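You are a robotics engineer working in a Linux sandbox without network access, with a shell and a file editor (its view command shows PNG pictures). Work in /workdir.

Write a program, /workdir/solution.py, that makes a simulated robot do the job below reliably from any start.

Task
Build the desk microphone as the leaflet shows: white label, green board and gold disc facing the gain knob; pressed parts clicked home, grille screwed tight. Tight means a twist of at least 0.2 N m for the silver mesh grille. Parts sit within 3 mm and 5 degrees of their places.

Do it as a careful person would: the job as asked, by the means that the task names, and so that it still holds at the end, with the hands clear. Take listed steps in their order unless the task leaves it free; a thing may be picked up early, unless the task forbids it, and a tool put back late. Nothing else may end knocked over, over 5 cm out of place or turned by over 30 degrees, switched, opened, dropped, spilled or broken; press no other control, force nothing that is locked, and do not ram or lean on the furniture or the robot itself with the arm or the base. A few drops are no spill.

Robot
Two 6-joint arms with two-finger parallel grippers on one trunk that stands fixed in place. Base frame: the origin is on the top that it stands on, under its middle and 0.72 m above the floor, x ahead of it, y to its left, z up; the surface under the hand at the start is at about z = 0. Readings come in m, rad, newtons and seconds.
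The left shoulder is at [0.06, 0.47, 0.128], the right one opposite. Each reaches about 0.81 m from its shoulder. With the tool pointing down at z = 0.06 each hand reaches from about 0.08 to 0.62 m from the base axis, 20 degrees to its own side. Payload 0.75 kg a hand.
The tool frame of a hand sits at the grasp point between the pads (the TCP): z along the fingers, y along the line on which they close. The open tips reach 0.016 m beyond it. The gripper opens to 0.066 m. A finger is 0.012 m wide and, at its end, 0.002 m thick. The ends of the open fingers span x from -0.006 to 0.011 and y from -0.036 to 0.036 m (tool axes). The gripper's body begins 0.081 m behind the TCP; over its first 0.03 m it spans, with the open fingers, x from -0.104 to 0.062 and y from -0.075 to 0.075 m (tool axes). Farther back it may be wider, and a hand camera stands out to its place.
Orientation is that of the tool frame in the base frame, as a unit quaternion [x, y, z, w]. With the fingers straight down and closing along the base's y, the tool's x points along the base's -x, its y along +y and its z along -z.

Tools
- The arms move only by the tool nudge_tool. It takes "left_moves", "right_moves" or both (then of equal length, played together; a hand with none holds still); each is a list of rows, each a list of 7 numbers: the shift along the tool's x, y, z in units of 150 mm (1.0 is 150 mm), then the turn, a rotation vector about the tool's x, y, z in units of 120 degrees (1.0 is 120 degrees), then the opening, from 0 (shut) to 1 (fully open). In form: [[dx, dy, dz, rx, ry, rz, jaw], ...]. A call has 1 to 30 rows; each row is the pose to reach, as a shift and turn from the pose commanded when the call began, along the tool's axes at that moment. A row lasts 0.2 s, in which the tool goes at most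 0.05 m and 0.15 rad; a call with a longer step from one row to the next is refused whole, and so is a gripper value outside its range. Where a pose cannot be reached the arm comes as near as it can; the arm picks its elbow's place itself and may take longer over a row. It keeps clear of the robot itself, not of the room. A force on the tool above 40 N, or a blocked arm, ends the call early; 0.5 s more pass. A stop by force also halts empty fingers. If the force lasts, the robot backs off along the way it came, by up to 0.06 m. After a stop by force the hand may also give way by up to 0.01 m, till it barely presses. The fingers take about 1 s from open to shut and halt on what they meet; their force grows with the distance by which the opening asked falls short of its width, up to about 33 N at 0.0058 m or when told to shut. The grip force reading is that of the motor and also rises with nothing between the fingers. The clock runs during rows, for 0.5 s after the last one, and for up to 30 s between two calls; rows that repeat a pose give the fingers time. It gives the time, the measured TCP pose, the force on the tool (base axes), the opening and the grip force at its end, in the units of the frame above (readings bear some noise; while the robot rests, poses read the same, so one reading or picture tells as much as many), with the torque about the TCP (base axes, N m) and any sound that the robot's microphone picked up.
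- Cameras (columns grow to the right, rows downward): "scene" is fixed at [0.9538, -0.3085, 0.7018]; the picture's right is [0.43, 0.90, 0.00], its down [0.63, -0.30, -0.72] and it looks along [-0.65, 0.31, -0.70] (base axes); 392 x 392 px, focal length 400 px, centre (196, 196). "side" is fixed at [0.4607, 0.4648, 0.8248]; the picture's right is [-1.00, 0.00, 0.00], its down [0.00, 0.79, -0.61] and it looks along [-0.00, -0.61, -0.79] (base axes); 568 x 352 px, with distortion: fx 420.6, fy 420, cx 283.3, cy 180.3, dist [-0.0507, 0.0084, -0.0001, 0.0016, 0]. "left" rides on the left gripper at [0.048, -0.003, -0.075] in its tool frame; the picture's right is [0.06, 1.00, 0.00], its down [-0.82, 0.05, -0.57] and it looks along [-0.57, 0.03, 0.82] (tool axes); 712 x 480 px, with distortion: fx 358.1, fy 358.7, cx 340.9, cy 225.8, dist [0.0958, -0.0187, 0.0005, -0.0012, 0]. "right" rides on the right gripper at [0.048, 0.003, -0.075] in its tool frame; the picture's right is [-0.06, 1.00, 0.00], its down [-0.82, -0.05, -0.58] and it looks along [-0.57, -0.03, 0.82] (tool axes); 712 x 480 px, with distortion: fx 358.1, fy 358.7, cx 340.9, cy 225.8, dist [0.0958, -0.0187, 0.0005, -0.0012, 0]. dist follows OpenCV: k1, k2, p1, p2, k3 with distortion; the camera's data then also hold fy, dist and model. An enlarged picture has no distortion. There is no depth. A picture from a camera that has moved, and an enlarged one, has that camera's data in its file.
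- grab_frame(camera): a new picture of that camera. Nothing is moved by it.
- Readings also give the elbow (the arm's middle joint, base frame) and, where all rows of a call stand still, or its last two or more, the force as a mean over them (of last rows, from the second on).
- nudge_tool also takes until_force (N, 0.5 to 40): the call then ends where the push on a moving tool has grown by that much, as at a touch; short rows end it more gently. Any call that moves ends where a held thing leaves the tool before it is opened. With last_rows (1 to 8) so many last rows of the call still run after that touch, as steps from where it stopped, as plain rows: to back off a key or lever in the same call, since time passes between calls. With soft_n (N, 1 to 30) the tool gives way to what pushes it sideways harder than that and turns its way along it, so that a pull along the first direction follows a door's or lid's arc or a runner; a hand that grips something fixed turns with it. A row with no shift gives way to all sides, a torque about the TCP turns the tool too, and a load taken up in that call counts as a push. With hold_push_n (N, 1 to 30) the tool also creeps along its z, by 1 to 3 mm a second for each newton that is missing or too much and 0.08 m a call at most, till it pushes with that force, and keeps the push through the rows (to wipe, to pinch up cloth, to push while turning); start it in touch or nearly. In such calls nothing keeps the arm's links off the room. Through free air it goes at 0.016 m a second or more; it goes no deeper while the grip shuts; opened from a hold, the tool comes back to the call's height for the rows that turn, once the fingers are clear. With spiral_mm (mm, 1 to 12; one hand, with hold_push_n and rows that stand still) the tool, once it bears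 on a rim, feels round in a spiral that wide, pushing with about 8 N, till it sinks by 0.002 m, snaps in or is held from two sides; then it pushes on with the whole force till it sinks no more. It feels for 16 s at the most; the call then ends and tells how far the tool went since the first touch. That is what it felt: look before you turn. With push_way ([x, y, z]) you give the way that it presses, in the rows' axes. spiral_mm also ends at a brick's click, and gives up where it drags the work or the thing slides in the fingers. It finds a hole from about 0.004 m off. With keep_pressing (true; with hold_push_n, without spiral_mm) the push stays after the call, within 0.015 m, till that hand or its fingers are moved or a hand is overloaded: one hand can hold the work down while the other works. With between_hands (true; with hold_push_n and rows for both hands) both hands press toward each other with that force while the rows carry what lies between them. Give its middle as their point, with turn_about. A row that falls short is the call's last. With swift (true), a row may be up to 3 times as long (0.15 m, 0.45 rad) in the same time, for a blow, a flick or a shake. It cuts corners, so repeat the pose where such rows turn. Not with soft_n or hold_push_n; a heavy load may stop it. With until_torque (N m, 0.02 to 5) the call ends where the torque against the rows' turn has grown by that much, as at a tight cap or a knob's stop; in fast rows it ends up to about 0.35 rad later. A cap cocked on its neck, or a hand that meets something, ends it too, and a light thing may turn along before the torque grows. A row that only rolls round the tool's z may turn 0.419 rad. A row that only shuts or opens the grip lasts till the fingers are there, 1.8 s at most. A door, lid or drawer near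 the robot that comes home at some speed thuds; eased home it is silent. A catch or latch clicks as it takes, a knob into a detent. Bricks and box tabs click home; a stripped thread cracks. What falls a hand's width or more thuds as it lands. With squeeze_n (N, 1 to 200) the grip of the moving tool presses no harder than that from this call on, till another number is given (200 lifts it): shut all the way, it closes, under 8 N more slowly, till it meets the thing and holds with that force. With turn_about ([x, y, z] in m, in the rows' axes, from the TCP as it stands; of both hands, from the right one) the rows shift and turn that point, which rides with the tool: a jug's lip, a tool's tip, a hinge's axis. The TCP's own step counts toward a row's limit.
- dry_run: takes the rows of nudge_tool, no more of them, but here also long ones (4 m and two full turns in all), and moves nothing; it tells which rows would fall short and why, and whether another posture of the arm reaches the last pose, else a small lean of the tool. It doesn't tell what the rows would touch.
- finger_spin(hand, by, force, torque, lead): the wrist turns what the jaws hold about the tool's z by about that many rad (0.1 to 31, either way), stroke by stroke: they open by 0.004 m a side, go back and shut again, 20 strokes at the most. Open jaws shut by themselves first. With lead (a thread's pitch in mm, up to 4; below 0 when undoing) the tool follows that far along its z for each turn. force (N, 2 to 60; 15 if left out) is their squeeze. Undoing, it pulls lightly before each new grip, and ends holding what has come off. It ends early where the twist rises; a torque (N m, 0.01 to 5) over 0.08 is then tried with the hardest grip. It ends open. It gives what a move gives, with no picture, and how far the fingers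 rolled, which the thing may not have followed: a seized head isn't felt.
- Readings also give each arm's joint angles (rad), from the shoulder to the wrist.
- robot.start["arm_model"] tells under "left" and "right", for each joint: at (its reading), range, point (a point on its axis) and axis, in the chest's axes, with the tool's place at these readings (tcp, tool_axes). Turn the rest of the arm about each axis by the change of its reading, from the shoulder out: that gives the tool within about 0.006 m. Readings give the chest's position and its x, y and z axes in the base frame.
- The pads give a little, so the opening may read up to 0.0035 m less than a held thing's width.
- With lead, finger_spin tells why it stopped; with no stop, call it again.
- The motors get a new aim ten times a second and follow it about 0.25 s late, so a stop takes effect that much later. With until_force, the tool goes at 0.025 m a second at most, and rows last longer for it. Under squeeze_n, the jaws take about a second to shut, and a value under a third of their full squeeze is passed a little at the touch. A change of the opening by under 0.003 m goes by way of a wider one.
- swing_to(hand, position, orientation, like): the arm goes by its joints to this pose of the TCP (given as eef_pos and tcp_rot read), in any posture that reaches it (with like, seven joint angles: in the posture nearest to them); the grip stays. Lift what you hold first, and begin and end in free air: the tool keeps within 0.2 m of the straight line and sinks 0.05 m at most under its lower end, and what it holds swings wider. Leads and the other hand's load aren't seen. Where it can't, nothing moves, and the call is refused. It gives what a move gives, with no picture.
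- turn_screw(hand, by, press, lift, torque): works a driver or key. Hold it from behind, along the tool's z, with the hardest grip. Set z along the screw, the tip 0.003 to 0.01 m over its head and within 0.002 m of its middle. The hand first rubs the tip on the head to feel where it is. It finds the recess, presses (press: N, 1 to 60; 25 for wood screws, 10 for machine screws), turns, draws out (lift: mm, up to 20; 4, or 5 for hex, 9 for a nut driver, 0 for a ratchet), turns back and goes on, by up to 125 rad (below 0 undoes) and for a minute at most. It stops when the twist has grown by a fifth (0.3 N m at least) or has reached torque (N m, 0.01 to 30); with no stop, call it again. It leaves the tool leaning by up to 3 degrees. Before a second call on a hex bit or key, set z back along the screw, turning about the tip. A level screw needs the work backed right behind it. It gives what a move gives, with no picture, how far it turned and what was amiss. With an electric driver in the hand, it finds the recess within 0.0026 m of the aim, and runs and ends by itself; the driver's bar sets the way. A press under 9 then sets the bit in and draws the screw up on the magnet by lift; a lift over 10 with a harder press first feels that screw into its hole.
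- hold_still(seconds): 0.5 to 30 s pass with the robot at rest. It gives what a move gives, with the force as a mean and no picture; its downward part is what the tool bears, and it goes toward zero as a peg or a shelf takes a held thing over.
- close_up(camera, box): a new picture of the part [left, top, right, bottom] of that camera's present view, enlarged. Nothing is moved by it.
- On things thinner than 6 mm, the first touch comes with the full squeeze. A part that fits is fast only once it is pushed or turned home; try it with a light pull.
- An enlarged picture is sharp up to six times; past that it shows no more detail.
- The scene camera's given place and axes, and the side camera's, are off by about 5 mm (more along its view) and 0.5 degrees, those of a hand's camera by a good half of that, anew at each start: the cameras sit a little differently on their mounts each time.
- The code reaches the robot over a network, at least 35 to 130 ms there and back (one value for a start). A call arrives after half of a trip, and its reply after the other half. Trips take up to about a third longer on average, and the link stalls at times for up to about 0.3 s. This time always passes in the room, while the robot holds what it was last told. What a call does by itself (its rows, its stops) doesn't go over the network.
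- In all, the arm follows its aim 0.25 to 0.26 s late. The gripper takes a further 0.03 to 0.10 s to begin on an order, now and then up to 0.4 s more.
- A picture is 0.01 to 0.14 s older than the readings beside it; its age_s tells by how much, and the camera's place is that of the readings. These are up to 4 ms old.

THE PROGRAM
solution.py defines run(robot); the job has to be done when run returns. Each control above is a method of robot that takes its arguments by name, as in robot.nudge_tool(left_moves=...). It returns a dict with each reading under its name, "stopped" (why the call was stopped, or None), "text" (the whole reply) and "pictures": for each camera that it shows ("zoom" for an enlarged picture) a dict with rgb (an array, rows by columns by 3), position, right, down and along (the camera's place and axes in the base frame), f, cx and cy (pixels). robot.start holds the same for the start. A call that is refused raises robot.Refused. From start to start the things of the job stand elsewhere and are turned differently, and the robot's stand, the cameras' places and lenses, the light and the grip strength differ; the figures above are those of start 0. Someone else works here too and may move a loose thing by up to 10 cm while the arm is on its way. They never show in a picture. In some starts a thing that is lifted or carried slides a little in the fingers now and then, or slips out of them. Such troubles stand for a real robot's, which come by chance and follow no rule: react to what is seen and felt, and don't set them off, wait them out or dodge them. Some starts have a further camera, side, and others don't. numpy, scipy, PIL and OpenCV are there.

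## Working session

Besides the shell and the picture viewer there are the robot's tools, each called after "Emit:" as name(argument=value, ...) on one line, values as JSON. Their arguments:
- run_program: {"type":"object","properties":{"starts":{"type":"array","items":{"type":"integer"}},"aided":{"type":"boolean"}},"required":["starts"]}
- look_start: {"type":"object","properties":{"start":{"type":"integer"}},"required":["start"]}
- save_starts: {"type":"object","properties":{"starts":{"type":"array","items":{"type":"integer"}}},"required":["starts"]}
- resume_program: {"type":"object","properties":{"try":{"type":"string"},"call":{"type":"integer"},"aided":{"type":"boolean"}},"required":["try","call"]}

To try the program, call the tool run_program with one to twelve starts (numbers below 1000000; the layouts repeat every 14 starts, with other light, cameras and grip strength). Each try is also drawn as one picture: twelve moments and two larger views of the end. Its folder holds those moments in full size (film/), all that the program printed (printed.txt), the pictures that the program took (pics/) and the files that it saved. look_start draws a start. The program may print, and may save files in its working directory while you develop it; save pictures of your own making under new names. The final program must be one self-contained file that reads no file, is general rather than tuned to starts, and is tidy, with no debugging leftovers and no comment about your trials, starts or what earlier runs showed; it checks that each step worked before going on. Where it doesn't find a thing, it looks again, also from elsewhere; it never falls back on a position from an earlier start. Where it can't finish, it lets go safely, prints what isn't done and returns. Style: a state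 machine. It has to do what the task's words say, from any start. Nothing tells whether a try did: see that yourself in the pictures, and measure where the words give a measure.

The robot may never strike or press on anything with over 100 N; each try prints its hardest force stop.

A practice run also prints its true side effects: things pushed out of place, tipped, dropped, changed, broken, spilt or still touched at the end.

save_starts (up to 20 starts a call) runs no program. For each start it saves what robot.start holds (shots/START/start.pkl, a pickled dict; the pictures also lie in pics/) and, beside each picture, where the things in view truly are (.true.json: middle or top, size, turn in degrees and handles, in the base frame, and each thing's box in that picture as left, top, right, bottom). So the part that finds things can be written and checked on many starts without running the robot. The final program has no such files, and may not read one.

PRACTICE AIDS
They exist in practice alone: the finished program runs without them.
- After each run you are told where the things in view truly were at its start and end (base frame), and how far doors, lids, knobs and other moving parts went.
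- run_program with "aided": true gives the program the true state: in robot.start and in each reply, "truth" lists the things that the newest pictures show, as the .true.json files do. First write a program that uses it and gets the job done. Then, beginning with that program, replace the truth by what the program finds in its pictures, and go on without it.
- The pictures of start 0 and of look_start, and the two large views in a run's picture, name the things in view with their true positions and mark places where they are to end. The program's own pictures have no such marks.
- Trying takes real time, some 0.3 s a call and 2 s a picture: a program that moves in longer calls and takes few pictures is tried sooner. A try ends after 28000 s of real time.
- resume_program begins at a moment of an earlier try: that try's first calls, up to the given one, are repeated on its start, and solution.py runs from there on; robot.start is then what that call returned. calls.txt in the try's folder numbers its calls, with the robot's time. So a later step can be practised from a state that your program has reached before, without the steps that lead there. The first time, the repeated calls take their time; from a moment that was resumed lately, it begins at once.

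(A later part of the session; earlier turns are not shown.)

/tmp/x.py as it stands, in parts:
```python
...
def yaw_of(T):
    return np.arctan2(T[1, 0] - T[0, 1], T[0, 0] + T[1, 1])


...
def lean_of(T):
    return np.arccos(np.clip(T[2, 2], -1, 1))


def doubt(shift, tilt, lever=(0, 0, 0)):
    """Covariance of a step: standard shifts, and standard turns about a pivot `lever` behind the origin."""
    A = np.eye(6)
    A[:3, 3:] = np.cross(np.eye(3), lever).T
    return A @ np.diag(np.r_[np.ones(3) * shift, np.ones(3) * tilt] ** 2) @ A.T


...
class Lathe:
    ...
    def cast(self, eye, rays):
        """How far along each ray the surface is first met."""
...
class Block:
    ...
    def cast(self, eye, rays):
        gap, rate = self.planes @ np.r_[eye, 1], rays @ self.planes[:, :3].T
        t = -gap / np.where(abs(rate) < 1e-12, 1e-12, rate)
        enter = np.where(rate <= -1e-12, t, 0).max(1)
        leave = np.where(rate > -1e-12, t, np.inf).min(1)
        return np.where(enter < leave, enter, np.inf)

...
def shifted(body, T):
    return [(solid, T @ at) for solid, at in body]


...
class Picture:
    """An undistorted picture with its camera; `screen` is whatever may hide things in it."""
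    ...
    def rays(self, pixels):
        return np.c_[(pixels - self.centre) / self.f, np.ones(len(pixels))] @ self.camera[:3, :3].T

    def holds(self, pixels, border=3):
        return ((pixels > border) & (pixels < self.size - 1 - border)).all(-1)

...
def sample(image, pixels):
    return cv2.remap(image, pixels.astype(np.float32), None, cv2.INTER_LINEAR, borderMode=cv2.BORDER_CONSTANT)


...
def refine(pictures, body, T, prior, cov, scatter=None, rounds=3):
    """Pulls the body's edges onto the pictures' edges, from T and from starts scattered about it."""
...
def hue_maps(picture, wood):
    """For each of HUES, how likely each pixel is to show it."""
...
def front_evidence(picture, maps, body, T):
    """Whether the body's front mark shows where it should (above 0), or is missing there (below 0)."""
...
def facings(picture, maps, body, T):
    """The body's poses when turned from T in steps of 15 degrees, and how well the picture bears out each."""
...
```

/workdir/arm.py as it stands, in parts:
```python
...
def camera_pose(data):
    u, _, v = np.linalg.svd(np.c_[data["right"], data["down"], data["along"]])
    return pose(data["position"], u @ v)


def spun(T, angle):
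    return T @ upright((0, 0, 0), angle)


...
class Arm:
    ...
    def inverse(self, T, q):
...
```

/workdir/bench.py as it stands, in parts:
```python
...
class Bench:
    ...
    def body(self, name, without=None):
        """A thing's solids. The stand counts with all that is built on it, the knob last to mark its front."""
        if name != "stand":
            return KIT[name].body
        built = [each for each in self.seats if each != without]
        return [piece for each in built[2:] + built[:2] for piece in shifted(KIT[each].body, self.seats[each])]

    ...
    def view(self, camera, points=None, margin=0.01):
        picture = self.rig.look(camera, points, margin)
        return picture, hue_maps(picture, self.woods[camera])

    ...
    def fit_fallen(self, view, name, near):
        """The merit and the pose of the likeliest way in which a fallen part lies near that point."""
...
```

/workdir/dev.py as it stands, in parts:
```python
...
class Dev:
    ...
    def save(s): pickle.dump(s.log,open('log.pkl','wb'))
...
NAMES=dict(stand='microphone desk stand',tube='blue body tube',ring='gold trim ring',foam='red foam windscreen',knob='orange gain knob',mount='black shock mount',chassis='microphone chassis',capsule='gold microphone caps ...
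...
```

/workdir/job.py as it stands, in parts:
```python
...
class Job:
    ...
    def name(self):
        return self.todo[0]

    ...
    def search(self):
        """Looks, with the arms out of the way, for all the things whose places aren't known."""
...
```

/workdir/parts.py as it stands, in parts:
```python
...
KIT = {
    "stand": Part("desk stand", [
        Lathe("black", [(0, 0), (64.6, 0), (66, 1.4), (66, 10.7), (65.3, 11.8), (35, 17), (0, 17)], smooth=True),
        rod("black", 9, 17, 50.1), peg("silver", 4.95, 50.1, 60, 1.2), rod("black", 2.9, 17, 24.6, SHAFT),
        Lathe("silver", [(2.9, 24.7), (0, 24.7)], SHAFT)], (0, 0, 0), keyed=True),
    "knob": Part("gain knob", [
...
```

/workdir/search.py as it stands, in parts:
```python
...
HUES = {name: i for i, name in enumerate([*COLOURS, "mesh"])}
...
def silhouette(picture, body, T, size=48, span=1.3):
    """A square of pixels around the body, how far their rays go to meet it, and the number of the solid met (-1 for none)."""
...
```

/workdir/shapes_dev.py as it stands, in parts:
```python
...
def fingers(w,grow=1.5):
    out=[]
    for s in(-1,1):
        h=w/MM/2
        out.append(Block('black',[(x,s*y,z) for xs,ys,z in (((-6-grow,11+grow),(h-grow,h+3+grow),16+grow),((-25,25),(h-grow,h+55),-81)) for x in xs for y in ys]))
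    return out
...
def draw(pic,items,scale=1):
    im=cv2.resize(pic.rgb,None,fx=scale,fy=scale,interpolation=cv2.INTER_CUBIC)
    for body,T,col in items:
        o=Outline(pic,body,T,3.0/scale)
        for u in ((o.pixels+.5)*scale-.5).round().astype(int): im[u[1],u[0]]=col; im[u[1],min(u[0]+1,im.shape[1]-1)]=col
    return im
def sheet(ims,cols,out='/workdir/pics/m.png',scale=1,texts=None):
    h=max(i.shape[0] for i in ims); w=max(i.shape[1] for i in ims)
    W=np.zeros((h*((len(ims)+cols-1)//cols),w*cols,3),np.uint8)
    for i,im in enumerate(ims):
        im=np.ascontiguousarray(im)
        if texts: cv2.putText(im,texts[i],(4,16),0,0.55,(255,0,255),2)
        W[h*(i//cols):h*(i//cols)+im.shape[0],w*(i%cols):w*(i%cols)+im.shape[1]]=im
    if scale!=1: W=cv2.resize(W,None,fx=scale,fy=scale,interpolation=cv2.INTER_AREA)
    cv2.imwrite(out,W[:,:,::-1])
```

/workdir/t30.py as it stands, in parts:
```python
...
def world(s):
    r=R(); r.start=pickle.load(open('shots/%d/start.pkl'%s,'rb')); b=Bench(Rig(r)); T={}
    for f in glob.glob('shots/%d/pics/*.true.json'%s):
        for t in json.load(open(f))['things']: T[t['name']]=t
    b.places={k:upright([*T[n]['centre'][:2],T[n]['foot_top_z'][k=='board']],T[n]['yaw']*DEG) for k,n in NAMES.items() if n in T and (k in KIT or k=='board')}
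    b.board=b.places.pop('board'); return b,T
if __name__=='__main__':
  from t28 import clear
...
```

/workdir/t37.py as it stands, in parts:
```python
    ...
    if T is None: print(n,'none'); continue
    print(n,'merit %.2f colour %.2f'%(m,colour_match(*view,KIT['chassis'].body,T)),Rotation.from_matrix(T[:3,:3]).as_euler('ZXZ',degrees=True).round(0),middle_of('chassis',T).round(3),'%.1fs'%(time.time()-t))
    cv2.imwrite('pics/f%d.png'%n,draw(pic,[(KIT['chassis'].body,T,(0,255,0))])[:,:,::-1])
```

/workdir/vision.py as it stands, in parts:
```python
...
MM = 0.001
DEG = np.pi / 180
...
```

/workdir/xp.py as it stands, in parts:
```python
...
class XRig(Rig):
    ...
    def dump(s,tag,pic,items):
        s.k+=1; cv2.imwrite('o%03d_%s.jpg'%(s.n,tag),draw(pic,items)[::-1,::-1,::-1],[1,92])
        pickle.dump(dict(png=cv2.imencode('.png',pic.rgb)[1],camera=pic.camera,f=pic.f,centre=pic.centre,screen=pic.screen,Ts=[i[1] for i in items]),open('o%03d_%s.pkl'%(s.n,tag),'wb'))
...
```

```bash
cd /workdir; cat vision.py | sed -n 60,420p
```

```text
def wrap(angle):
    return (angle + np.pi) % (2 * np.pi) - np.pi


def yaw_of(T):
    return np.arctan2(T[1, 0] - T[0, 1], T[0, 0] + T[1, 1])


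def heading_of(vector):
    return np.arctan2(vector[1], vector[0])


def level(heading):
    return np.array([np.cos(heading), np.sin(heading), 0])


def lean_of(T):
    return np.arccos(np.clip(T[2, 2], -1, 1))


def doubt(shift, tilt, lever=(0, 0, 0)):
    """Covariance of a step: standard shifts, and standard turns about a pivot `lever` behind the origin."""
    A = np.eye(6)
    A[:3, 3:] = np.cross(np.eye(3), lever).T
    return A @ np.diag(np.r_[np.ones(3) * shift, np.ones(3) * tilt] ** 2) @ A.T


# ---------------------------------------------------------------- solids

class Lathe:
    """A surface of revolution. The (radius, height) profile, in mm, has the material on its left."""

    def __init__(self, colour, profile, place=None, smooth=False, arc=np.pi):
        self.colour, self.smooth, self.arc = colour, smooth, arc
        self.place = np.eye(4) if place is None else place
        self.profile = np.array(profile, float) * MM
        run = unit(np.diff(self.profile, axis=0))
        self.normals = np.c_[run[:, 1], -run[:, 0]]

    def cast(self, eye, rays):
        """How far along each ray the surface is first met."""
        o, d = carry(inverse(self.place), eye), rays @ self.place[:3, :3]
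        first = np.full(len(d), np.inf)
        with np.errstate(all="ignore"):
            for (r0, z0), (r1, z1) in zip(self.profile[:-1], self.profile[1:]):
                if abs(z1 - z0) < 1e-7:
                    t = (z0 - o[2]) / d[:, 2]
                    r = np.hypot(o[0] + t * d[:, 0], o[1] + t * d[:, 1])
                    first = np.where((t > 0) & (t < first) & ((r - r0) * (r - r1) <= 0), t, first)
                    continue
                slope = (r1 - r0) / (z1 - z0)
                r, dr = r0 + slope * (o[2] - z0), slope * d[:, 2]
                a = d[:, 0] ** 2 + d[:, 1] ** 2 - dr ** 2
                b = o[0] * d[:, 0] + o[1] * d[:, 1] - r * dr
                root = np.sqrt(b * b - a * (o[0] ** 2 + o[1] ** 2 - r * r))
                for t in ((-b - root) / a, (-b + root) / a):
                    z = o[2] + t * d[:, 2]
                    met = (t > 0) & (t < first) & ((z - z0) * (z - z1) <= 0)
                    if self.arc < np.pi:
                        met &= abs(np.arctan2(o[0] + t * d[:, 0], -o[1] - t * d[:, 1])) < self.arc
                    first = np.where(met, t, first)
        return first

    def edges(self, eye, spacing):
        """Rows of point, tangent, outward direction and weight along the rims and outlines."""
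        o, rows = carry(inverse(self.place), eye), []
        closed = np.allclose(self.profile[0], self.profile[-1])
        last = len(self.normals) - 1

        def add(angle, r, z, tangent, normal, weight):
            out = np.c_[np.sin(angle), -np.cos(angle), 0 * angle]
            if tangent is None:
                along = np.cross(UP, out)
            else:
                along = out * tangent[0] + UP * tangent[1]
            rows.append(np.c_[out * np.c_[r] + UP * np.c_[z], along, out * normal[0] + UP * normal[1], weight + 0 * angle])

        for i, (r, z) in enumerate(self.profile[:-1] if closed else self.profile):
            if r < 1e-6:
                continue
            sides = self.normals[[i - 1 if i or closed else 0, min(i, last)]]
            count = int(2 * self.arc * r / spacing) + 6
            angle = ((np.arange(count) + 0.5) / count * 2 - 1) * self.arc
            reach = o[0] * np.sin(angle) - o[1] * np.cos(angle) - r
            faces = sum((n[0] * reach + n[1] * (o[2] - z) > 0).astype(int) for n in sides)
            add(angle, r, z, None, unit(sides.sum(0)), np.array([0, 1, 0 if self.smooth else 0.6])[faces])
        for p, q, n in zip(self.profile[:-1], self.profile[1:], self.normals):
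            if n[0] < 1e-3:
                continue
            count = int(np.linalg.norm(q - p) / spacing + 0.5)
            r, z = (p + np.c_[(np.arange(count) + 0.5) / max(count, 1)] * (q - p)).T
            cosine = (n[0] * p[0] + n[1] * (p[1] - o[2])) / (n[0] * max(np.hypot(o[0], o[1]), 1e-9))
            for side in (-1, 1):
                if self.arc < np.pi:
                    add(np.full(count, side * self.arc), r, z, unit(q - p), n, 1.0)
                else:
                    angle = np.arctan2(o[0], -o[1]) + side * np.arccos(np.clip(cosine, -1, 1))
                    add(np.full(count, angle), r, z, unit(q - p), n, float(abs(cosine) < 1))
        return moved_edges(self.place, np.concatenate(rows))

    def corners(self):
        angle = np.arange(12) * np.pi / 6
        return carry(self.place, [(r * np.sin(a), r * np.cos(a), z) for r, z in self.profile for a in angle])


class Block:
    """A convex solid with flat faces, given by its corners in mm."""

    def __init__(self, colour, corners):
        self.colour = colour
        self.points = np.array(corners, float) * MM
        hull = ConvexHull(self.points)
        self.planes = np.unique(hull.equations.round(7), axis=0)
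        self.creases = []
        for i, (face, beside) in enumerate(zip(hull.simplices, hull.neighbors)):
            for k, j in enumerate(beside):
                if i < j and hull.equations[i, :3] @ hull.equations[j, :3] < 0.995:
                    self.creases.append((*sorted(np.delete(face, k)), hull.equations[i], hull.equations[j]))
        self.creases.sort(key=lambda crease: crease[:2])

    def cast(self, eye, rays):
        gap, rate = self.planes @ np.r_[eye, 1], rays @ self.planes[:, :3].T
        t = -gap / np.where(abs(rate) < 1e-12, 1e-12, rate)
        enter = np.where(rate <= -1e-12, t, 0).max(1)
        leave = np.where(rate > -1e-12, t, np.inf).min(1)
        return np.where(enter < leave, enter, np.inf)

    def edges(self, eye, spacing):
        rows = []
        for i, j, a, b in self.creases:
            p, q = self.points[i], self.points[j]
            count = int(np.linalg.norm(q - p) / spacing + 0.5)
            faces = int(a @ np.r_[eye, 1] > 0) + int(b @ np.r_[eye, 1] > 0)
            rest = np.r_[unit(q - p), unit(a[:3] + b[:3]), (0, 1, 0.6)[faces]]
            rows.append(np.c_[p + np.c_[(np.arange(count) + 0.5) / max(count, 1)] * (q - p), np.tile(rest, (count, 1))])
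        return np.concatenate(rows)

    def corners(self):
        return self.points


def moved_edges(T, rows):
    R = T[:3, :3]
    return np.c_[carry(T, rows[:, :3]), rows[:, 3:6] @ R.T, rows[:, 6:9] @ R.T, rows[:, 9]]


def box(colour, xs, ys, zs):
    return Block(colour, [(x, y, z) for x in xs for y in ys for z in zs])


def peg(colour, half, foot, top, chamfer):
    levels = ((half, foot), (half, top - chamfer), (half - chamfer, top))
    return Block(colour, [(x * h, y * h, z) for h, z in levels for x in (-1, 1) for y in (-1, 1)])


def rod(colour, radius, foot, top, place=None):
    return Lathe(colour, [(0, foot), (radius, foot), (radius, top), (0, top)], place)


def sleeve(colour, inner, outer, foot, top):
    return Lathe(colour, [(inner, foot), (outer, foot), (outer, top), (inner, top), (inner, foot)])


def placed(solids, T):
    """A body: a list of (solid, pose) pairs."""
    return [(solid, T) for solid in solids]


def shifted(body, T):
    return [(solid, T @ at) for solid, at in body]


def cast(body, eye, rays):
    """For each ray, how far it goes before it meets the body, and the number of the solid that it meets."""
    if not body:
        return np.full(len(rays), np.inf), np.zeros(len(rays), int)
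    each = np.array([solid.cast(carry(inverse(at), eye), rays @ at[:3, :3]) for solid, at in body])
    return each.min(0), each.argmin(0)


def corners(body):
    return np.concatenate([carry(at, solid.corners()) for solid, at in body])


# ---------------------------------------------------------------- pictures

class Picture:
    """An undistorted picture with its camera; `screen` is whatever may hide things in it."""

    def __init__(self, rgb, camera, f, centre, screen=()):
        self.rgb, self.camera, self.f, self.centre = rgb, camera, f, np.array(centre, float)
        self.eye, self.screen = camera[:3, 3], list(screen)
        self.size = np.array(rgb.shape[1::-1])
        self.smooth = cv2.GaussianBlur(rgb.astype(np.float32), (0, 0), 0.8)
        self.slopes = [cv2.Sobel(self.smooth, cv2.CV_32F, *order, scale=1 / 8) for order in ((1, 0), (0, 1))]

    def reduced(self, factor):
        size = np.maximum((self.size / factor).round().astype(int), 8)
        scale = size[0] / self.size[0]
        rgb = cv2.warpAffine(cv2.GaussianBlur(self.rgb, (0, 0), 0.4 * factor),
                             np.array([[scale, 0, 0], [0, scale, 0]]), tuple(int(v) for v in size))
        return Picture(rgb, self.camera, self.f * scale, self.centre * scale, self.screen)

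    def project(self, points):
        local = carry(inverse(self.camera), points)
        return self.centre + self.f * local[..., :2] / np.maximum(local[..., 2:], 1e-3)

    def rays(self, pixels):
        return np.c_[(pixels - self.centre) / self.f, np.ones(len(pixels))] @ self.camera[:3, :3].T

    def holds(self, pixels, border=3):
        return ((pixels > border) & (pixels < self.size - 1 - border)).all(-1)

    def pixel_rates(self, points, origin):
        """How the pixels of points change with a step of their body about its origin."""
        local = carry(inverse(self.camera), points)
        axes = self.camera[:3, :3].T
        rate = self.f / local[:, 2, None, None] * (axes[:2] - local[:, :2, None] / local[:, 2, None, None] * axes[2])
        return np.concatenate([rate, np.cross((points - origin)[:, None], rate)], 2)


def sample(image, pixels):
    return cv2.remap(image, pixels.astype(np.float32), None, cv2.INTER_LINEAR, borderMode=cv2.BORDER_CONSTANT)


class Outline:
    """The edges that a body at pose T shows in a picture, as points with normals."""

    def __init__(self, picture, body, T, spacing=5.0, border=3):
        self.picture = picture
        body = shifted(body, T)
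        distance = np.linalg.norm(corners(body) - picture.eye, axis=1).mean()
        rows = np.concatenate([moved_edges(at, solid.edges(carry(inverse(at), picture.eye), spacing * distance / picture.f))
                               for solid, at in body])
        shown = (rows[:, 9] > 0) & picture.holds(picture.project(rows[:, :3]), border)
        probe = rows[shown, :3] + 0.2 * MM * rows[shown, 6:9]
        shown[shown] = cast(body + picture.screen, picture.eye, probe - picture.eye)[0] > 1
        self.shown, rows = shown, rows[shown]
        self.points, self.pixels = rows[:, :3], picture.project(rows[:, :3])
        self.rates = picture.pixel_rates(self.points, T[:3, 3])
        along = np.einsum("nij,nj->ni", self.rates[:, :, :3], rows[:, 3:6])
        self.weights = rows[:, 9] * np.minimum(np.linalg.norm(along, axis=1) * distance / picture.f + 0.2, 1)
        self.tangents = unit(along)
        self.normals = self.tangents[:, ::-1] * (-1, 1)
        self.jacobian = np.einsum("ni,nij->nj", self.normals, self.rates)

    def candidates(self, reach, keep=6):
        """Offsets and strengths (0 to 1) of the picture's edges along each normal."""
        offsets = np.arange(-reach - 1, reach + 1.1, 0.5)
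        line = self.pixels[:, None] + offsets[:, None] * self.normals[:, None]
        gx, gy = (sum(sample(slope, line + k * self.tangents[:, None]) for k in (-1.5, 0, 1.5)) / 3
                  for slope in self.picture.slopes)
        across, along = (np.sqrt(((gx * v[:, 0, None, None] + gy * v[:, 1, None, None]) ** 2).mean(2))
                         for v in (self.normals, self.tangents))
        contrast = np.maximum(across - 1.5 * along - 0.4 * uniform_filter1d(across, 21, axis=1) - 0.3, 0)
        before, here, after = across[:, :-2], across[:, 1:-1], across[:, 2:]
        strength = np.where((here > before) & (here >= after), (contrast / (contrast + 3.0))[:, 1:-1], 0)
        places = offsets[1:-1] + 0.25 * (before - after) / np.minimum(before - 2 * here + after, -1e-6)
        best = np.argsort(-strength, axis=1)[:, :keep]
        strength = np.take_along_axis(strength, best, 1)
        return np.where(strength > 0, np.take_along_axis(places, best, 1), 1e3), strength


class Fit:
    """A fitted pose with its covariance, the share of the model's edges that were found, and their number."""

    def __init__(self, T, cov, support=0.0, count=0):
        self.T, self.cov, self.support, self.count = T, cov, support, count


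def refine(pictures, body, T, prior, cov, scatter=None, rounds=3):
    """Pulls the body's edges onto the pictures' edges, from T and from starts scattered about it."""
    stiffness, rng = np.linalg.inv(cov), np.random.default_rng(0)
    fit = Fit(T, cov)
    for _ in range(rounds):
        outlines = [o for o in (Outline(p, body, fit.T) for p in pictures) if len(o.points)]
        if sum(len(o.points) for o in outlines) < 12:
            return Fit(T, cov)
        J = np.concatenate([o.jacobian for o in outlines])
        weights = np.concatenate([o.weights for o in outlines])
        spread = 0.5 if scatter is None else np.percentile(np.sqrt(np.einsum("ni,ij,nj->n", J, scatter, J)), 80)
        places, strengths = map(np.concatenate, zip(*(o.candidates(int(min(3 * spread + 3, 30))) for o in outlines)))
        off, trust = step_between(prior, fit.T), min(1.0, 120 / weights.sum())

        def match(steps, width):
            miss = places - (steps @ J.T)[:, :, None]
            pull = strengths * np.exp(-0.5 * (miss / width) ** 2)
            best = pull.argmax(2)[:, :, None]
            return np.take_along_axis(pull, best, 2)[:, :, 0] * weights, np.take_along_axis(miss, best, 2)[:, :, 0]

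        def merit(steps, width):
            return match(steps, width)[0].sum(1) * trust - 0.5 * np.einsum("ki,ij,kj->k", steps + off, stiffness, steps + off)

        steps = np.zeros((1, 6))
        widths = [1.5, 1.0, 0.8]
        if scatter is not None:
            width = max(1.5, spread / 2)
            steps = np.r_[steps, rng.multivariate_normal(np.zeros(6), scatter, 400, method="eigh")]
            steps = steps[np.argsort(-merit(steps, width))[:16]]
            widths = list(np.geomspace(width, 0.8, 8))
        for width in widths:
            pull, miss = match(steps, width)
            pull *= trust / width ** 2
            H = np.einsum("kn,ni,nj->kij", pull, J, J, optimize=True) + stiffness
            steps = steps + np.linalg.solve(H, ((pull * miss) @ J - (steps + off) @ stiffness)[:, :, None])[:, :, 0]
        best = merit(steps, 1.0).argmax()
        support = match(steps[best:best + 1], 1.0)[0].sum() / weights.sum()
        fit = Fit(nudged(fit.T, steps[best]), np.linalg.inv(H[best]), support, len(J))
        scatter = None
    return fit


def best_shifts(picture, outline, reach, count):
    """The shifts in the picture at which the outline finds most edges of its own direction."""
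    gx, gy = picture.slopes
    maps, pad = [], reach + 40
    for angle in np.arange(8) * np.pi / 8:
        c, s = np.float32(np.cos(angle)), np.float32(np.sin(angle))
        contrast = np.maximum(np.sqrt(((c * gx + s * gy) ** 2).mean(2)) - np.sqrt(((c * gy - s * gx) ** 2).mean(2)), 0)
        strength = cv2.GaussianBlur(cv2.dilate(contrast / (contrast + 5), np.ones((3, 3))), (0, 0), 0.8)
        maps.append(np.pad(strength - 0.5 * cv2.blur(strength, (15, 15)), pad, constant_values=0.05))
    bins = np.round(np.arctan2(outline.normals[:, 1], outline.normals[:, 0]) * 8 / np.pi).astype(int) % 8
    score = np.zeros((2 * reach + 1, 2 * reach + 1))
    for (u, v), k, weight in zip(outline.pixels.round().astype(int) + pad, bins, outline.weights):
        score += weight * maps[k][v - reach:v + reach + 1, u - reach:u + reach + 1]
    rows, columns = np.nonzero(score == maximum_filter(score, 7))
    order = np.argsort(-score[rows, columns])[:count]
    return np.c_[columns[order], rows[order]] - reach


def locate(picture, body, T, cov, tries=4):
    """Finds the body in the picture, given a guess T of covariance cov."""
    outline = Outline(picture, body, T)
    if len(outline.points) < 12:
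        return Fit(T, cov)
    rate = outline.rates.mean(0)
    common = rate @ cov @ rate.T
    spread = np.sqrt(np.linalg.eigvalsh(common)[-1])
    if spread < 3:
        return refine([picture], body, T, T, cov, cov)
    extent = np.ptp(outline.pixels, axis=0).max()
    factor = np.clip(min(spread / 5, extent / 70), 1, 4)
    small = picture.reduced(factor) if factor > 1.2 else picture
    factor = picture.f / small.f
    gain = cov @ rate.T @ np.linalg.inv(common + np.eye(2) * (1.5 * factor) ** 2)
    rest = cov - gain @ rate @ cov
    shifts = best_shifts(small, Outline(small, body, T, 3.0, -10), int(min(3.5 * spread / factor + 2, 150)), tries)
    fits = [refine([small], body, nudged(T, gain @ shift * factor), T, cov, rest, 2) for shift in shifts]
    stiffness = np.linalg.inv(cov)

    def worth(fit):
        off = step_between(T, fit.T)
        return fit.support * min(1.0, 0.5 + fit.count / max(f.count + 1 for f in fits)) - 0.002 * off @ stiffness @ off

    best = max(fits, key=worth)
    return refine([picture], body, best.T, T, cov, 4 * best.cov)
```

```bash
cd /workdir && cat > t46.py <<'E'
import glob,json,sys
from t30 import *
from PIL import Image
from shapes_dev import draw
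np.set_printoptions(linewidth=220,suppress=True,precision=2)
def load(run,num,b,side,width=.066):
    d=json.load(open('runs/%s/pics/%03d_zoom.json'%(run,num))); rgb=np.array(Image.open('runs/%s/pics/%03d_zoom.png'%(run,num)).convert('RGB'))
    T=camera_pose(d); arm=b.rig.arms[side]; tool=T@inverse(arm.read_mount)
    return Picture(rgb,T,d['f'],(d['cx']-.5,d['cy']-.5),shifted(fingers(width),tool))
if __name__=='__main__':
  b,_=world(0); ims=[]
  wide=load('047_start112',78,b,'right'); wood=np.median(wide.smooth[:60,100:600].reshape(-1,3)+8,axis=0); print('wood',wood)
  tot=np.zeros(24)
  for n in (119,122,126):
    P=load('047_start112',n,b,'right'); view=(P,hue_maps(P,wood))
    ray=P.rays(np.array([[356.,240.]]))[0]; near=P.eye+ray*(0.023-P.eye[2])/ray[2]
    m,T=b.fit_fallen(view,'mount',near); print(n,'merit %.2f'%m,T[:3,3]/MM,'yaw %.0f lean %.0f'%(yaw_of(T)/DEG,lean_of(T)/DEG))
    poses,sc=facings(*view,KIT['mount'].body,spun(T,-yaw_of(T))); tot+=sc
    ev=np.array([front_evidence(*view,KIT['mount'].body,p) for p in poses])
    print(' yaw',np.array([yaw_of(p)/DEG for p in poses]).round()); print(' sc ',sc); print(' ev ',ev); print(' tot',tot, tot.argmax()*15)
    im=draw(P,[(KIT['mount'].body,poses[sc.argmax()],(0,255,0))]); ims.append(np.c_[im.transpose(2,0,1),np.repeat(view[1][HUES['silver']][None]*255,3,0)].transpose(1,2,0)[::-1,::-1])
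  Image.fromarray(np.concatenate(ims).astype(np.uint8)).resize((1068,1080)).save('pics/m.png')
E
python3 t46.py
```

```text
wood [136.27 110.73  82.07]
119 merit 0.26 [ 484.37 -301.5     1.81] yaw 39 lean 3
 yaw [  -0.   15.   32.   42.   59.   75.   90.  105.  123.  132.  149.  165. -180. -165. -147. -141. -120. -105.  -91.  -75.  -57.  -48.  -31.  -15.]
 sc  [0.46 0.47 0.5  0.51 0.48 0.47 0.47 0.48 0.5  0.51 0.48 0.47 0.48 0.48 0.49 0.51 0.47 0.45 0.44 0.43 0.45 0.46 0.45 0.45]
 ev  [-0.   -0.    0.    0.    0.    0.    0.    0.    0.    0.    0.    0.    0.    0.   -0.   -0.   -0.01 -0.01 -0.02 -0.03 -0.02 -0.02 -0.01 -0.01]
 tot [0.46 0.47 0.5  0.51 0.48 0.47 0.47 0.48 0.5  0.51 0.48 0.47 0.48 0.48 0.49 0.51 0.47 0.45 0.44 0.43 0.45 0.46 0.45 0.45] 45
122 merit 0.35 [ 488.9  -306.62    6.09] yaw -142 lean 4
 yaw [   0.   15.   34.   41.   60.   75.   90.  105.  124.  132.  150.  164. -180. -165. -149. -137. -119. -104.  -91.  -75.  -56.  -48.  -30.  -15.]
 sc  [0.54 0.55 0.58 0.58 0.55 0.55 0.54 0.55 0.58 0.58 0.54 0.53 0.53 0.53 0.55 0.56 0.52 0.51 0.5  0.5  0.54 0.56 0.54 0.55]
 ev  [ 0.    0.    0.    0.    0.    0.    0.    0.    0.   -0.    0.   -0.01 -0.02 -0.03 -0.04 -0.04 -0.05 -0.04 -0.04 -0.03 -0.02 -0.01 -0.   -0.  ]
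 tot [1.   1.02 1.08 1.1  1.04 1.02 1.02 1.03 1.08 1.09 1.02 1.   1.   1.01 1.04 1.07 0.98 0.96 0.93 0.94 0.99 1.02 0.99 1.  ] 45
126 merit 0.24 [ 481.35 -299.02    1.46] yaw 39 lean 2
 yaw [  -0.   18.   31.   42.   59.   77.   89.  105.  122.  132.  149.  165.  180. -165. -148. -138. -121. -105.  -90.  -75.  -60.  -47.  -31.  -15.]
 sc  [0.44 0.45 0.48 0.5  0.48 0.48 0.49 0.5  0.51 0.52 0.5  0.49 0.49 0.49 0.51 0.52 0.5  0.48 0.47 0.47 0.48 0.48 0.45 0.45]
 ev  [-0.02 -0.02 -0.01 -0.01 -0.    0.    0.    0.    0.    0.    0.    0.    0.    0.    0.    0.    0.    0.   -0.   -0.   -0.01 -0.01 -0.02 -0.02]
 tot [1.44 1.47 1.56 1.59 1.52 1.51 1.51 1.52 1.59 1.6  1.52 1.49 1.49 1.5  1.56 1.59 1.48 1.44 1.41 1.41 1.47 1.5  1.44 1.44] 135
```

View /workdir/pics/m.png

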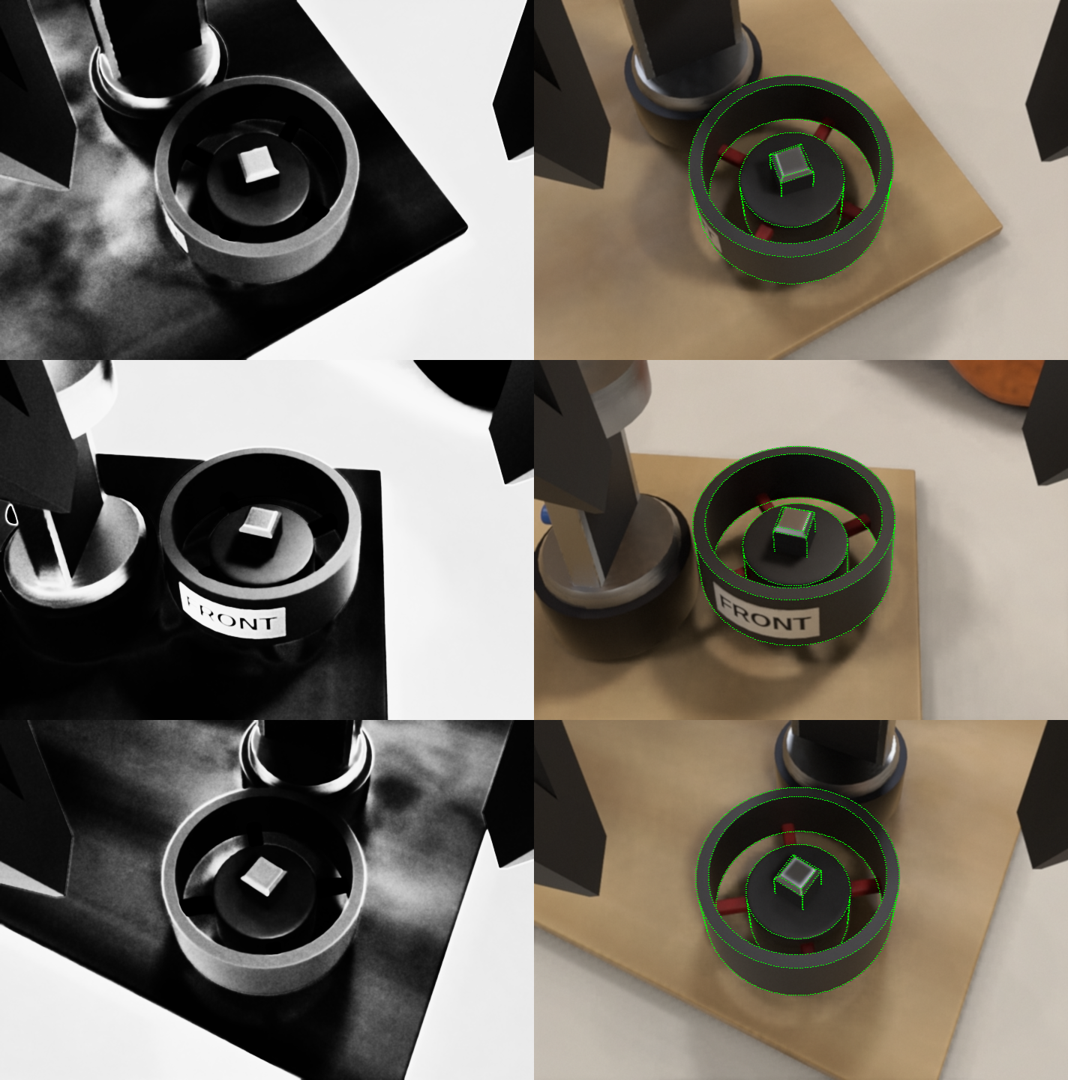

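```bash
cd /workdir && cat > t47.py <<'E'
"""collect keyed-part views with true facing"""
import glob,pickle,sys
import devrun
from job import *
out=[]
sig=lambda body:tuple(s.colour for s,_ in body)
SIG={sig(KIT[n].body):n for n in('stand','mount','chassis','capsule')}
for run in sorted(glob.glob('runs/04[3568]_start*')):
    st=sorted(glob.glob(run+'/st/*.pkl'))
    if not st: continue
    j,_,g=pickle.load(open(st[-1],'rb')); woods=j.bench.woods
    j0,_,g0=pickle.load(open(st[0],'rb')); yaw0=g0['truth'][devrun.NAMES['stand']]['yaw']*DEG; n0=g0['n']; seen=set()
    for f in sorted(glob.glob(run+'/o/*_discover.pkl')+glob.glob(run+'/o/*_fit_standing.pkl')):
        d=pickle.load(open(f,'rb')); name=SIG.get(sig(d['body']))
        if not name: continue
        eye=d['camera'][:3,3]; fixed='standing' in f
        if fixed and int(f.split('/')[-1][:4])>n0: continue
        if not np.allclose(d['body'][0][1],np.eye(4)): continue
        true=np.array(g0['truth'][devrun.NAMES[name]]['centre'])
        if np.linalg.norm(true[:2]-d['fit'][:2,3])>.012 or (name,fixed) in seen: continue
        seen.add((name,fixed))
        if fixed: cam='scene' if eye[0]>.8 else 'side'
        else:
            k=max([s for s in st if int(s[-8:-4])<=int(f.split('/')[-1][:4])] or st[:1]); 
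            k2=[s for s in st if int(s[-8:-4])>=int(f.split('/')[-1][:4])]; cam=pickle.load(open((k2 or [k])[0],'rb'))[0].arm.side
        if cam not in woods: continue
        out.append(dict(run=run[5:],f=f,name=name,cam=cam,wood=woods[cam],yaw=yaw0))
pickle.dump(out,open('keyed.pkl','wb')); 
from collections import Counter; print(Counter((o['name'],o['cam']) for o in out))
E
python3 t47.py
cat > t48.py <<'E'
import pickle,sys,importlib
import devrun
from job import *
import search
np.set_printoptions(linewidth=220,suppress=True,precision=2)
def old(picture,maps,body,T): return search.front_evidence(picture,maps,body,T)
def new(picture, maps, body, T):
    pixels, depth, _ = silhouette(picture, body[-1:], T, 48, 1.6)
    rest = cast(shifted(body[:-1], T) + picture.screen, picture.eye, picture.rays(pixels))[0]
    seen = (rest > depth) & picture.holds(pixels)
    if not seen.any(): return 0.0,0,0,0
    away = distance_transform_edt(~seen.reshape(48, 48)).ravel()
    likeness = sample(maps[HUES[body[-1][0].colour]], pixels[None])[0]
    return seen.mean(),likeness[seen].mean(),likeness[(away>1.5)&(away<4.5)].mean(),0
def load(o):
    d=pickle.load(open(o['f'],'rb')); P=Picture(cv2.imdecode(d['png'],1),d['camera'],d['f'],d['centre'],d['screen']); return P,hue_maps(P,o['wood']),d['fit']
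if __name__=='__main__':
  res=[]
  for o in pickle.load(open('keyed.pkl','rb')):
    P,maps,T=load(o); body=KIT[o['name']].body
    if o['cam'] in('scene','side'): T=spun(T,o['yaw']-yaw_of(T))
    cov=doubt(0.5*MM,[0.3*DEG,0.3*DEG,4*DEG]); row=[]
    for k in range(0,24,2):
        t=spun(T,k*15*DEG); fit=refine([P],body,t,t,cov,cov,1); row.append([fit.support,old(P,maps,body,fit.T),*new(P,maps,body,fit.T)[:3]])
    res.append((o,np.array(row)))
  pickle.dump(res,open('keyed_res.pkl','wb'))
E
time python3 t48.py
```

```text
Counter({('stand', 'right'): 21, ('chassis', 'right'): 13, ('mount', 'right'): 12, ('capsule', 'left'): 6, ('capsule', 'right'): 5, ('stand', 'side'): 2, ('chassis', 'side'): 2, ('mount', 'side'): 2, ('capsule', 'side'): 2, ('stand', 'scene'): 2, ('chassis', 'scene'): 2, ('mount', 'scene'): 2, ('capsule', 'scene'): 2, ('mount', 'left'): 2})
real	1m5.587s
user	1m51.253s
sys	0m0.640s
```

```bash
cd /workdir && cat > t49.py <<'E'
import pickle,numpy as np
np.set_printoptions(linewidth=250,suppress=True,precision=2)
res=pickle.load(open('keyed_res.pkl','rb'))
for name in('mount','chassis','capsule','stand'):
  for o,r in sorted([x for x in res if x[0]['name']==name],key=lambda x:x[0]['cam']):
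    vis=np.minimum(r[:,2]*12,1); c=r[:,3]-r[:,4]; w=slice(2,11); k=(vis*c)[w].argmax()+2
    if name=='stand' and o['cam']=='right' and o['run'][-1] not in '02': continue
    print(name[:4],o['cam'][:5].ljust(5),o['run'][2:].ljust(10),'sup %+.2f'%(r[0,0]-r[w,0].max()),'old %+.2f/%+.2f'%(r[0,1],r[w,1].max()),'true: share %.2f in %.2f out %.2f'%tuple(r[0,2:]),'| wrong: share %.2f in %.2f out %.2f'%tuple(r[k,2:]))
E
python3 t49.py; ls runs/045_start100/o | head -30 | tr '\n' ' '
```

```text
moun left  5_start107 sup -0.00 old +0.00/+0.00 true: share 0.00 in 0.00 out 0.00 | wrong: share 0.00 in 0.08 out 0.07
moun left  8_start122 sup +0.00 old +0.00/+0.00 true: share 0.00 in 0.00 out 0.00 | wrong: share 0.00 in 0.00 out 0.00
moun right 3_start62  sup +0.02 old +0.12/+0.00 true: share 0.04 in 0.73 out 0.02 | wrong: share 0.00 in 0.03 out 0.01
moun right 3_start66  sup +0.02 old +0.18/+0.00 true: share 0.04 in 0.84 out 0.03 | wrong: share 0.00 in 0.05 out 0.02
moun right 3_start74  sup -0.00 old +0.00/+0.00 true: share 0.00 in 0.00 out 0.00 | wrong: share 0.00 in 0.00 out 0.00
moun right 5_start100 sup -0.00 old +0.00/+0.00 true: share 0.00 in 0.00 out 0.00 | wrong: share 0.00 in 0.00 out 0.00
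moun right 5_start102 sup +0.00 old +0.00/+0.00 true: share 0.00 in 0.00 out 0.00 | wrong: share 0.00 in 0.03 out 0.02
moun right 5_start104 sup +0.02 old +0.15/+0.00 true: share 0.03 in 0.79 out 0.03 | wrong: share 0.00 in 0.03 out 0.02
moun right 5_start105 sup +0.00 old +0.00/+0.00 true: share 0.00 in 0.00 out 0.00 | wrong: share 0.00 in 0.00 out 0.00
moun right 5_start106 sup -0.00 old +0.00/+0.00 true: share 0.00 in 0.00 out 0.00 | wrong: share 0.00 in 0.00 out 0.00
moun right 5_start108 sup +0.02 old +0.15/+0.00 true: share 0.04 in 0.77 out 0.04 | wrong: share 0.00 in 0.04 out 0.03
moun right 5_start109 sup +0.00 old +0.00/+0.00 true: share 0.00 in 0.00 out 0.00 | wrong: share 0.00 in 0.00 out 0.00
moun right 5_start111 sup +0.01 old +0.12/+0.00 true: share 0.02 in 0.79 out 0.02 | wrong: share 0.00 in 0.02 out 0.02
moun right 8_start120 sup +0.00 old +0.00/+0.00 true: share 0.00 in 0.00 out 0.00 | wrong: share 0.00 in 0.00 out 0.00
moun scene 5_start106 sup +0.01 old +0.07/+0.00 true: share 0.02 in 0.85 out 0.02 | wrong: share 0.00 in 0.00 out 0.00
moun scene 6_start106 sup +0.01 old +0.07/+0.00 true: share 0.02 in 0.85 out 0.02 | wrong: share 0.00 in 0.00 out 0.00
moun side  3_start66  sup +0.00 old +0.00/+0.00 true: share 0.00 in 0.00 out 0.00 | wrong: share 0.01 in 0.04 out 0.03
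moun side  3_start74  sup +0.01 old +0.04/+0.00 true: share 0.01 in 0.88 out 0.12 | wrong: share 0.00 in 0.00 out 0.00
chas right 3_start62  sup -0.02 old +0.06/+0.03 true: share 0.01 in 0.81 out 0.06 | wrong: share 0.08 in 0.16 out 0.08
chas right 3_start66  sup -0.02 old +0.05/+0.05 true: share 0.01 in 0.80 out 0.09 | wrong: share 0.07 in 0.24 out 0.13
chas right 3_start74  sup +0.02 old +0.00/+0.00 true: share 0.00 in 0.00 out 0.00 | wrong: share 0.02 in 0.06 out 0.04
chas right 3_start80  sup -0.01 old +0.05/+0.03 true: share 0.01 in 0.72 out 0.04 | wrong: share 0.06 in 0.16 out 0.07
chas right 5_start100 sup +0.03 old +0.00/+0.00 true: share 0.00 in 0.00 out 0.00 | wrong: share 0.00 in 0.13 out 0.07
chas right 5_start102 sup +0.01 old +0.00/+0.00 true: share 0.00 in 0.00 out 0.00 | wrong: share 0.01 in 0.11 out 0.08
chas right 5_start104 sup -0.02 old +0.06/+0.04 true: share 0.01 in 0.78 out 0.06 | wrong: share 0.02 in 0.45 out 0.08
chas right 5_start105 sup +0.04 old +0.00/+0.00 true: share 0.00 in 0.00 out 0.00 | wrong: share 0.02 in 0.07 out 0.04
chas right 5_start106 sup +0.02 old +0.00/+0.00 true: share 0.00 in 0.00 out 0.00 | wrong: share 0.01 in 0.06 out 0.05
chas right 5_start107 sup -0.02 old +0.04/+0.05 true: share 0.01 in 0.77 out 0.10 | wrong: share 0.08 in 0.21 out 0.10
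chas right 5_start109 sup +0.02 old +0.00/+0.00 true: share 0.00 in 0.00 out 0.00 | wrong: share 0.02 in 0.06 out 0.05
chas right 5_start111 sup -0.02 old +0.10/+0.10 true: share 0.01 in 0.75 out 0.11 | wrong: share 0.10 in 0.28 out 0.14
chas right 8_start120 sup +0.02 old +0.00/+0.00 true: share 0.00 in 0.00 out 0.00 | wrong: share 0.01 in 0.06 out 0.05
chas scene 5_start106 sup -0.00 old +0.35/+0.30 true: share 0.08 in 0.68 out 0.23 | wrong: share 0.06 in 0.75 out 0.39
chas scene 6_start106 sup -0.00 old +0.35/+0.30 true: share 0.08 in 0.68 out 0.23 | wrong: share 0.06 in 0.75 out 0.39
chas side  3_start66  sup +0.00 old +0.00/+0.00 true: share 0.00 in 0.00 out 0.00 | wrong: share 0.01 in 0.16 out 0.11
chas side  3_start74  sup -0.02 old +0.17/+0.17 true: share 0.04 in 0.74 out 0.21 | wrong: share 0.09 in 0.43 out 0.19
caps left  3_start62  sup +0.15 old +0.00/+0.00 true: share 0.00 in 0.00 out 0.00 | wrong: share 0.00 in 0.00 out 0.00
caps left  3_start66  sup +0.14 old +0.00/+0.00 true: share 0.00 in 0.00 out 0.00 | wrong: share 0.00 in 0.00 out 0.00
caps left  5_start104 sup +0.15 old +0.00/+0.00 true: share 0.00 in 0.00 out 0.00 | wrong: share 0.00 in 0.00 out 0.00
caps left  5_start107 sup +0.12 old +0.00/+0.00 true: share 0.00 in 0.00 out 0.00 | wrong: share 0.00 in 0.01 out 0.01
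caps left  5_start108 sup +0.14 old +0.00/+0.00 true: share 0.00 in 0.00 out 0.00 | wrong: share 0.00 in 0.00 out 0.00
caps left  5_start111 sup +0.15 old +0.00/+0.00 true: share 0.00 in 0.00 out 0.00 | wrong: share 0.00 in 0.00 out 0.00
caps right 5_start100 sup +0.12 old +0.00/+0.00 true: share 0.00 in 0.00 out 0.00 | wrong: share 0.00 in 0.00 out 0.00
caps right 5_start102 sup +0.13 old +0.00/+0.00 true: share 0.00 in 0.00 out 0.00 | wrong: share 0.00 in 0.00 out 0.00
caps right 5_start105 sup +0.12 old +0.00/+0.00 true: share 0.00 in 0.00 out 0.00 | wrong: share 0.00 in 0.01 out 0.01
caps right 5_start106 sup +0.12 old +0.00/+0.00 true: share 0.00 in 0.00 out 0.00 | wrong: share 0.00 in 0.01 out 0.01
caps right 5_start109 sup +0.13 old +0.00/+0.00 true: share 0.00 in 0.00 out 0.00 | wrong: share 0.00 in 0.00 out 0.00
caps scene 5_start106 sup +0.02 old +0.60/+0.23 true: share 0.17 in 0.82 out 0.01 | wrong: share 0.20 in 0.42 out 0.12
caps scene 6_start106 sup +0.02 old +0.60/+0.23 true: share 0.17 in 0.82 out 0.01 | wrong: share 0.20 in 0.42 out 0.12
caps side  3_start66  sup +0.01 old -0.01/+0.00 true: share 0.01 in 0.08 out 0.01 | wrong: share 0.01 in 0.01 out 0.02
caps side  3_start74  sup -0.01 old +0.55/+0.07 true: share 0.14 in 0.75 out 0.02 | wrong: share 0.07 in 0.32 out 0.20
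stan right 3_start62  sup +0.04 old +0.59/-0.12 true: share 0.26 in 0.81 out 0.06 | wrong: share 0.23 in 0.02 out 0.02
stan right 3_start80  sup -0.04 old +0.59/+0.00 true: share 0.29 in 0.79 out 0.04 | wrong: share 0.24 in 0.02 out 0.02
stan right 5_start100 sup -0.03 old +0.03/+0.00 true: share 0.23 in 0.91 out 0.20 | wrong: share 0.27 in 0.01 out 0.01
stan right 5_start102 sup +0.07 old -0.15/-0.12 true: share 0.19 in 0.89 out 0.44 | wrong: share 0.28 in 0.02 out 0.02
stan right 6_start100 sup -0.03 old -0.02/+0.00 true: share 0.23 in 0.90 out 0.23 | wrong: share 0.26 in 0.01 out 0.01
stan right 6_start102 sup +0.07 old -0.15/-0.12 true: share 0.19 in 0.88 out 0.44 | wrong: share 0.29 in 0.02 out 0.02
stan right 6_start12  sup +0.02 old +0.18/-0.11 true: share 0.23 in 0.85 out 0.24 | wrong: share 0.26 in 0.02 out 0.02
stan right 8_start112 sup -0.04 old -0.02/+0.00 true: share 0.21 in 0.90 out 0.53 | wrong: share 0.30 in 0.03 out 0.02
stan right 8_start120 sup +0.06 old -0.15/-0.08 true: share 0.21 in 0.94 out 0.58 | wrong: share 0.30 in 0.06 out 0.06
stan right 8_start122 sup -0.04 old +0.66/+0.00 true: share 0.28 in 0.90 out 0.07 | wrong: share 0.24 in 0.34 out 0.33
stan scene 5_start106 sup +0.05 old +0.59/-0.07 true: share 0.25 in 0.83 out 0.13 | wrong: share 0.26 in 0.01 out 0.01
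stan scene 6_start106 sup +0.05 old +0.59/-0.07 true: share 0.25 in 0.83 out 0.13 | wrong: share 0.26 in 0.01 out 0.01
stan side  3_start66  sup +0.04 old +0.49/-0.13 true: share 0.30 in 0.73 out 0.07 | wrong: share 0.30 in 0.02 out 0.02
stan side  3_start74  sup +0.04 old +0.56/-0.09 true: share 0.28 in 0.76 out 0.08 | wrong: share 0.28 in 0.01 out 0.01
0016_1_fit_standing.jpg 0016_1_fit_standing.pkl 0017_2_fit_standing.jpg 0017_2_fit_standing.pkl 0018_3_fit_standing.jpg 0018_3_fit_standing.pkl 0019_4_fit_standing.jpg 0019_4_fit_standing.pkl 0020_5_fit_standing.jpg 0020_5_fit_standing.pkl 0021_6_fit_standing.jpg 0021_6_fit_standing.pkl 0022_7_fit_standing.jpg 0022_7_fit_standing.pkl 0023_8_fit_standing.jpg 0023_8_fit_standing.pkl 0024_9_fit_standing.jpg 0024_9_fit_standing.pkl 0026_10_calibrate.jpg 0026_10_calibrate.pkl 0027_11_discover.jpg 0027_11_discover.pkl 0030_12_discover.jpg 0030_12_discover.pkl 0032_13_follow_up.jpg 0032_13_follow_up.pkl 0034_14_follow_up.jpg 0034_14_follow_up.pkl 0037_15_follow_up.jpg 0037_15_follow_up.pkl 
```

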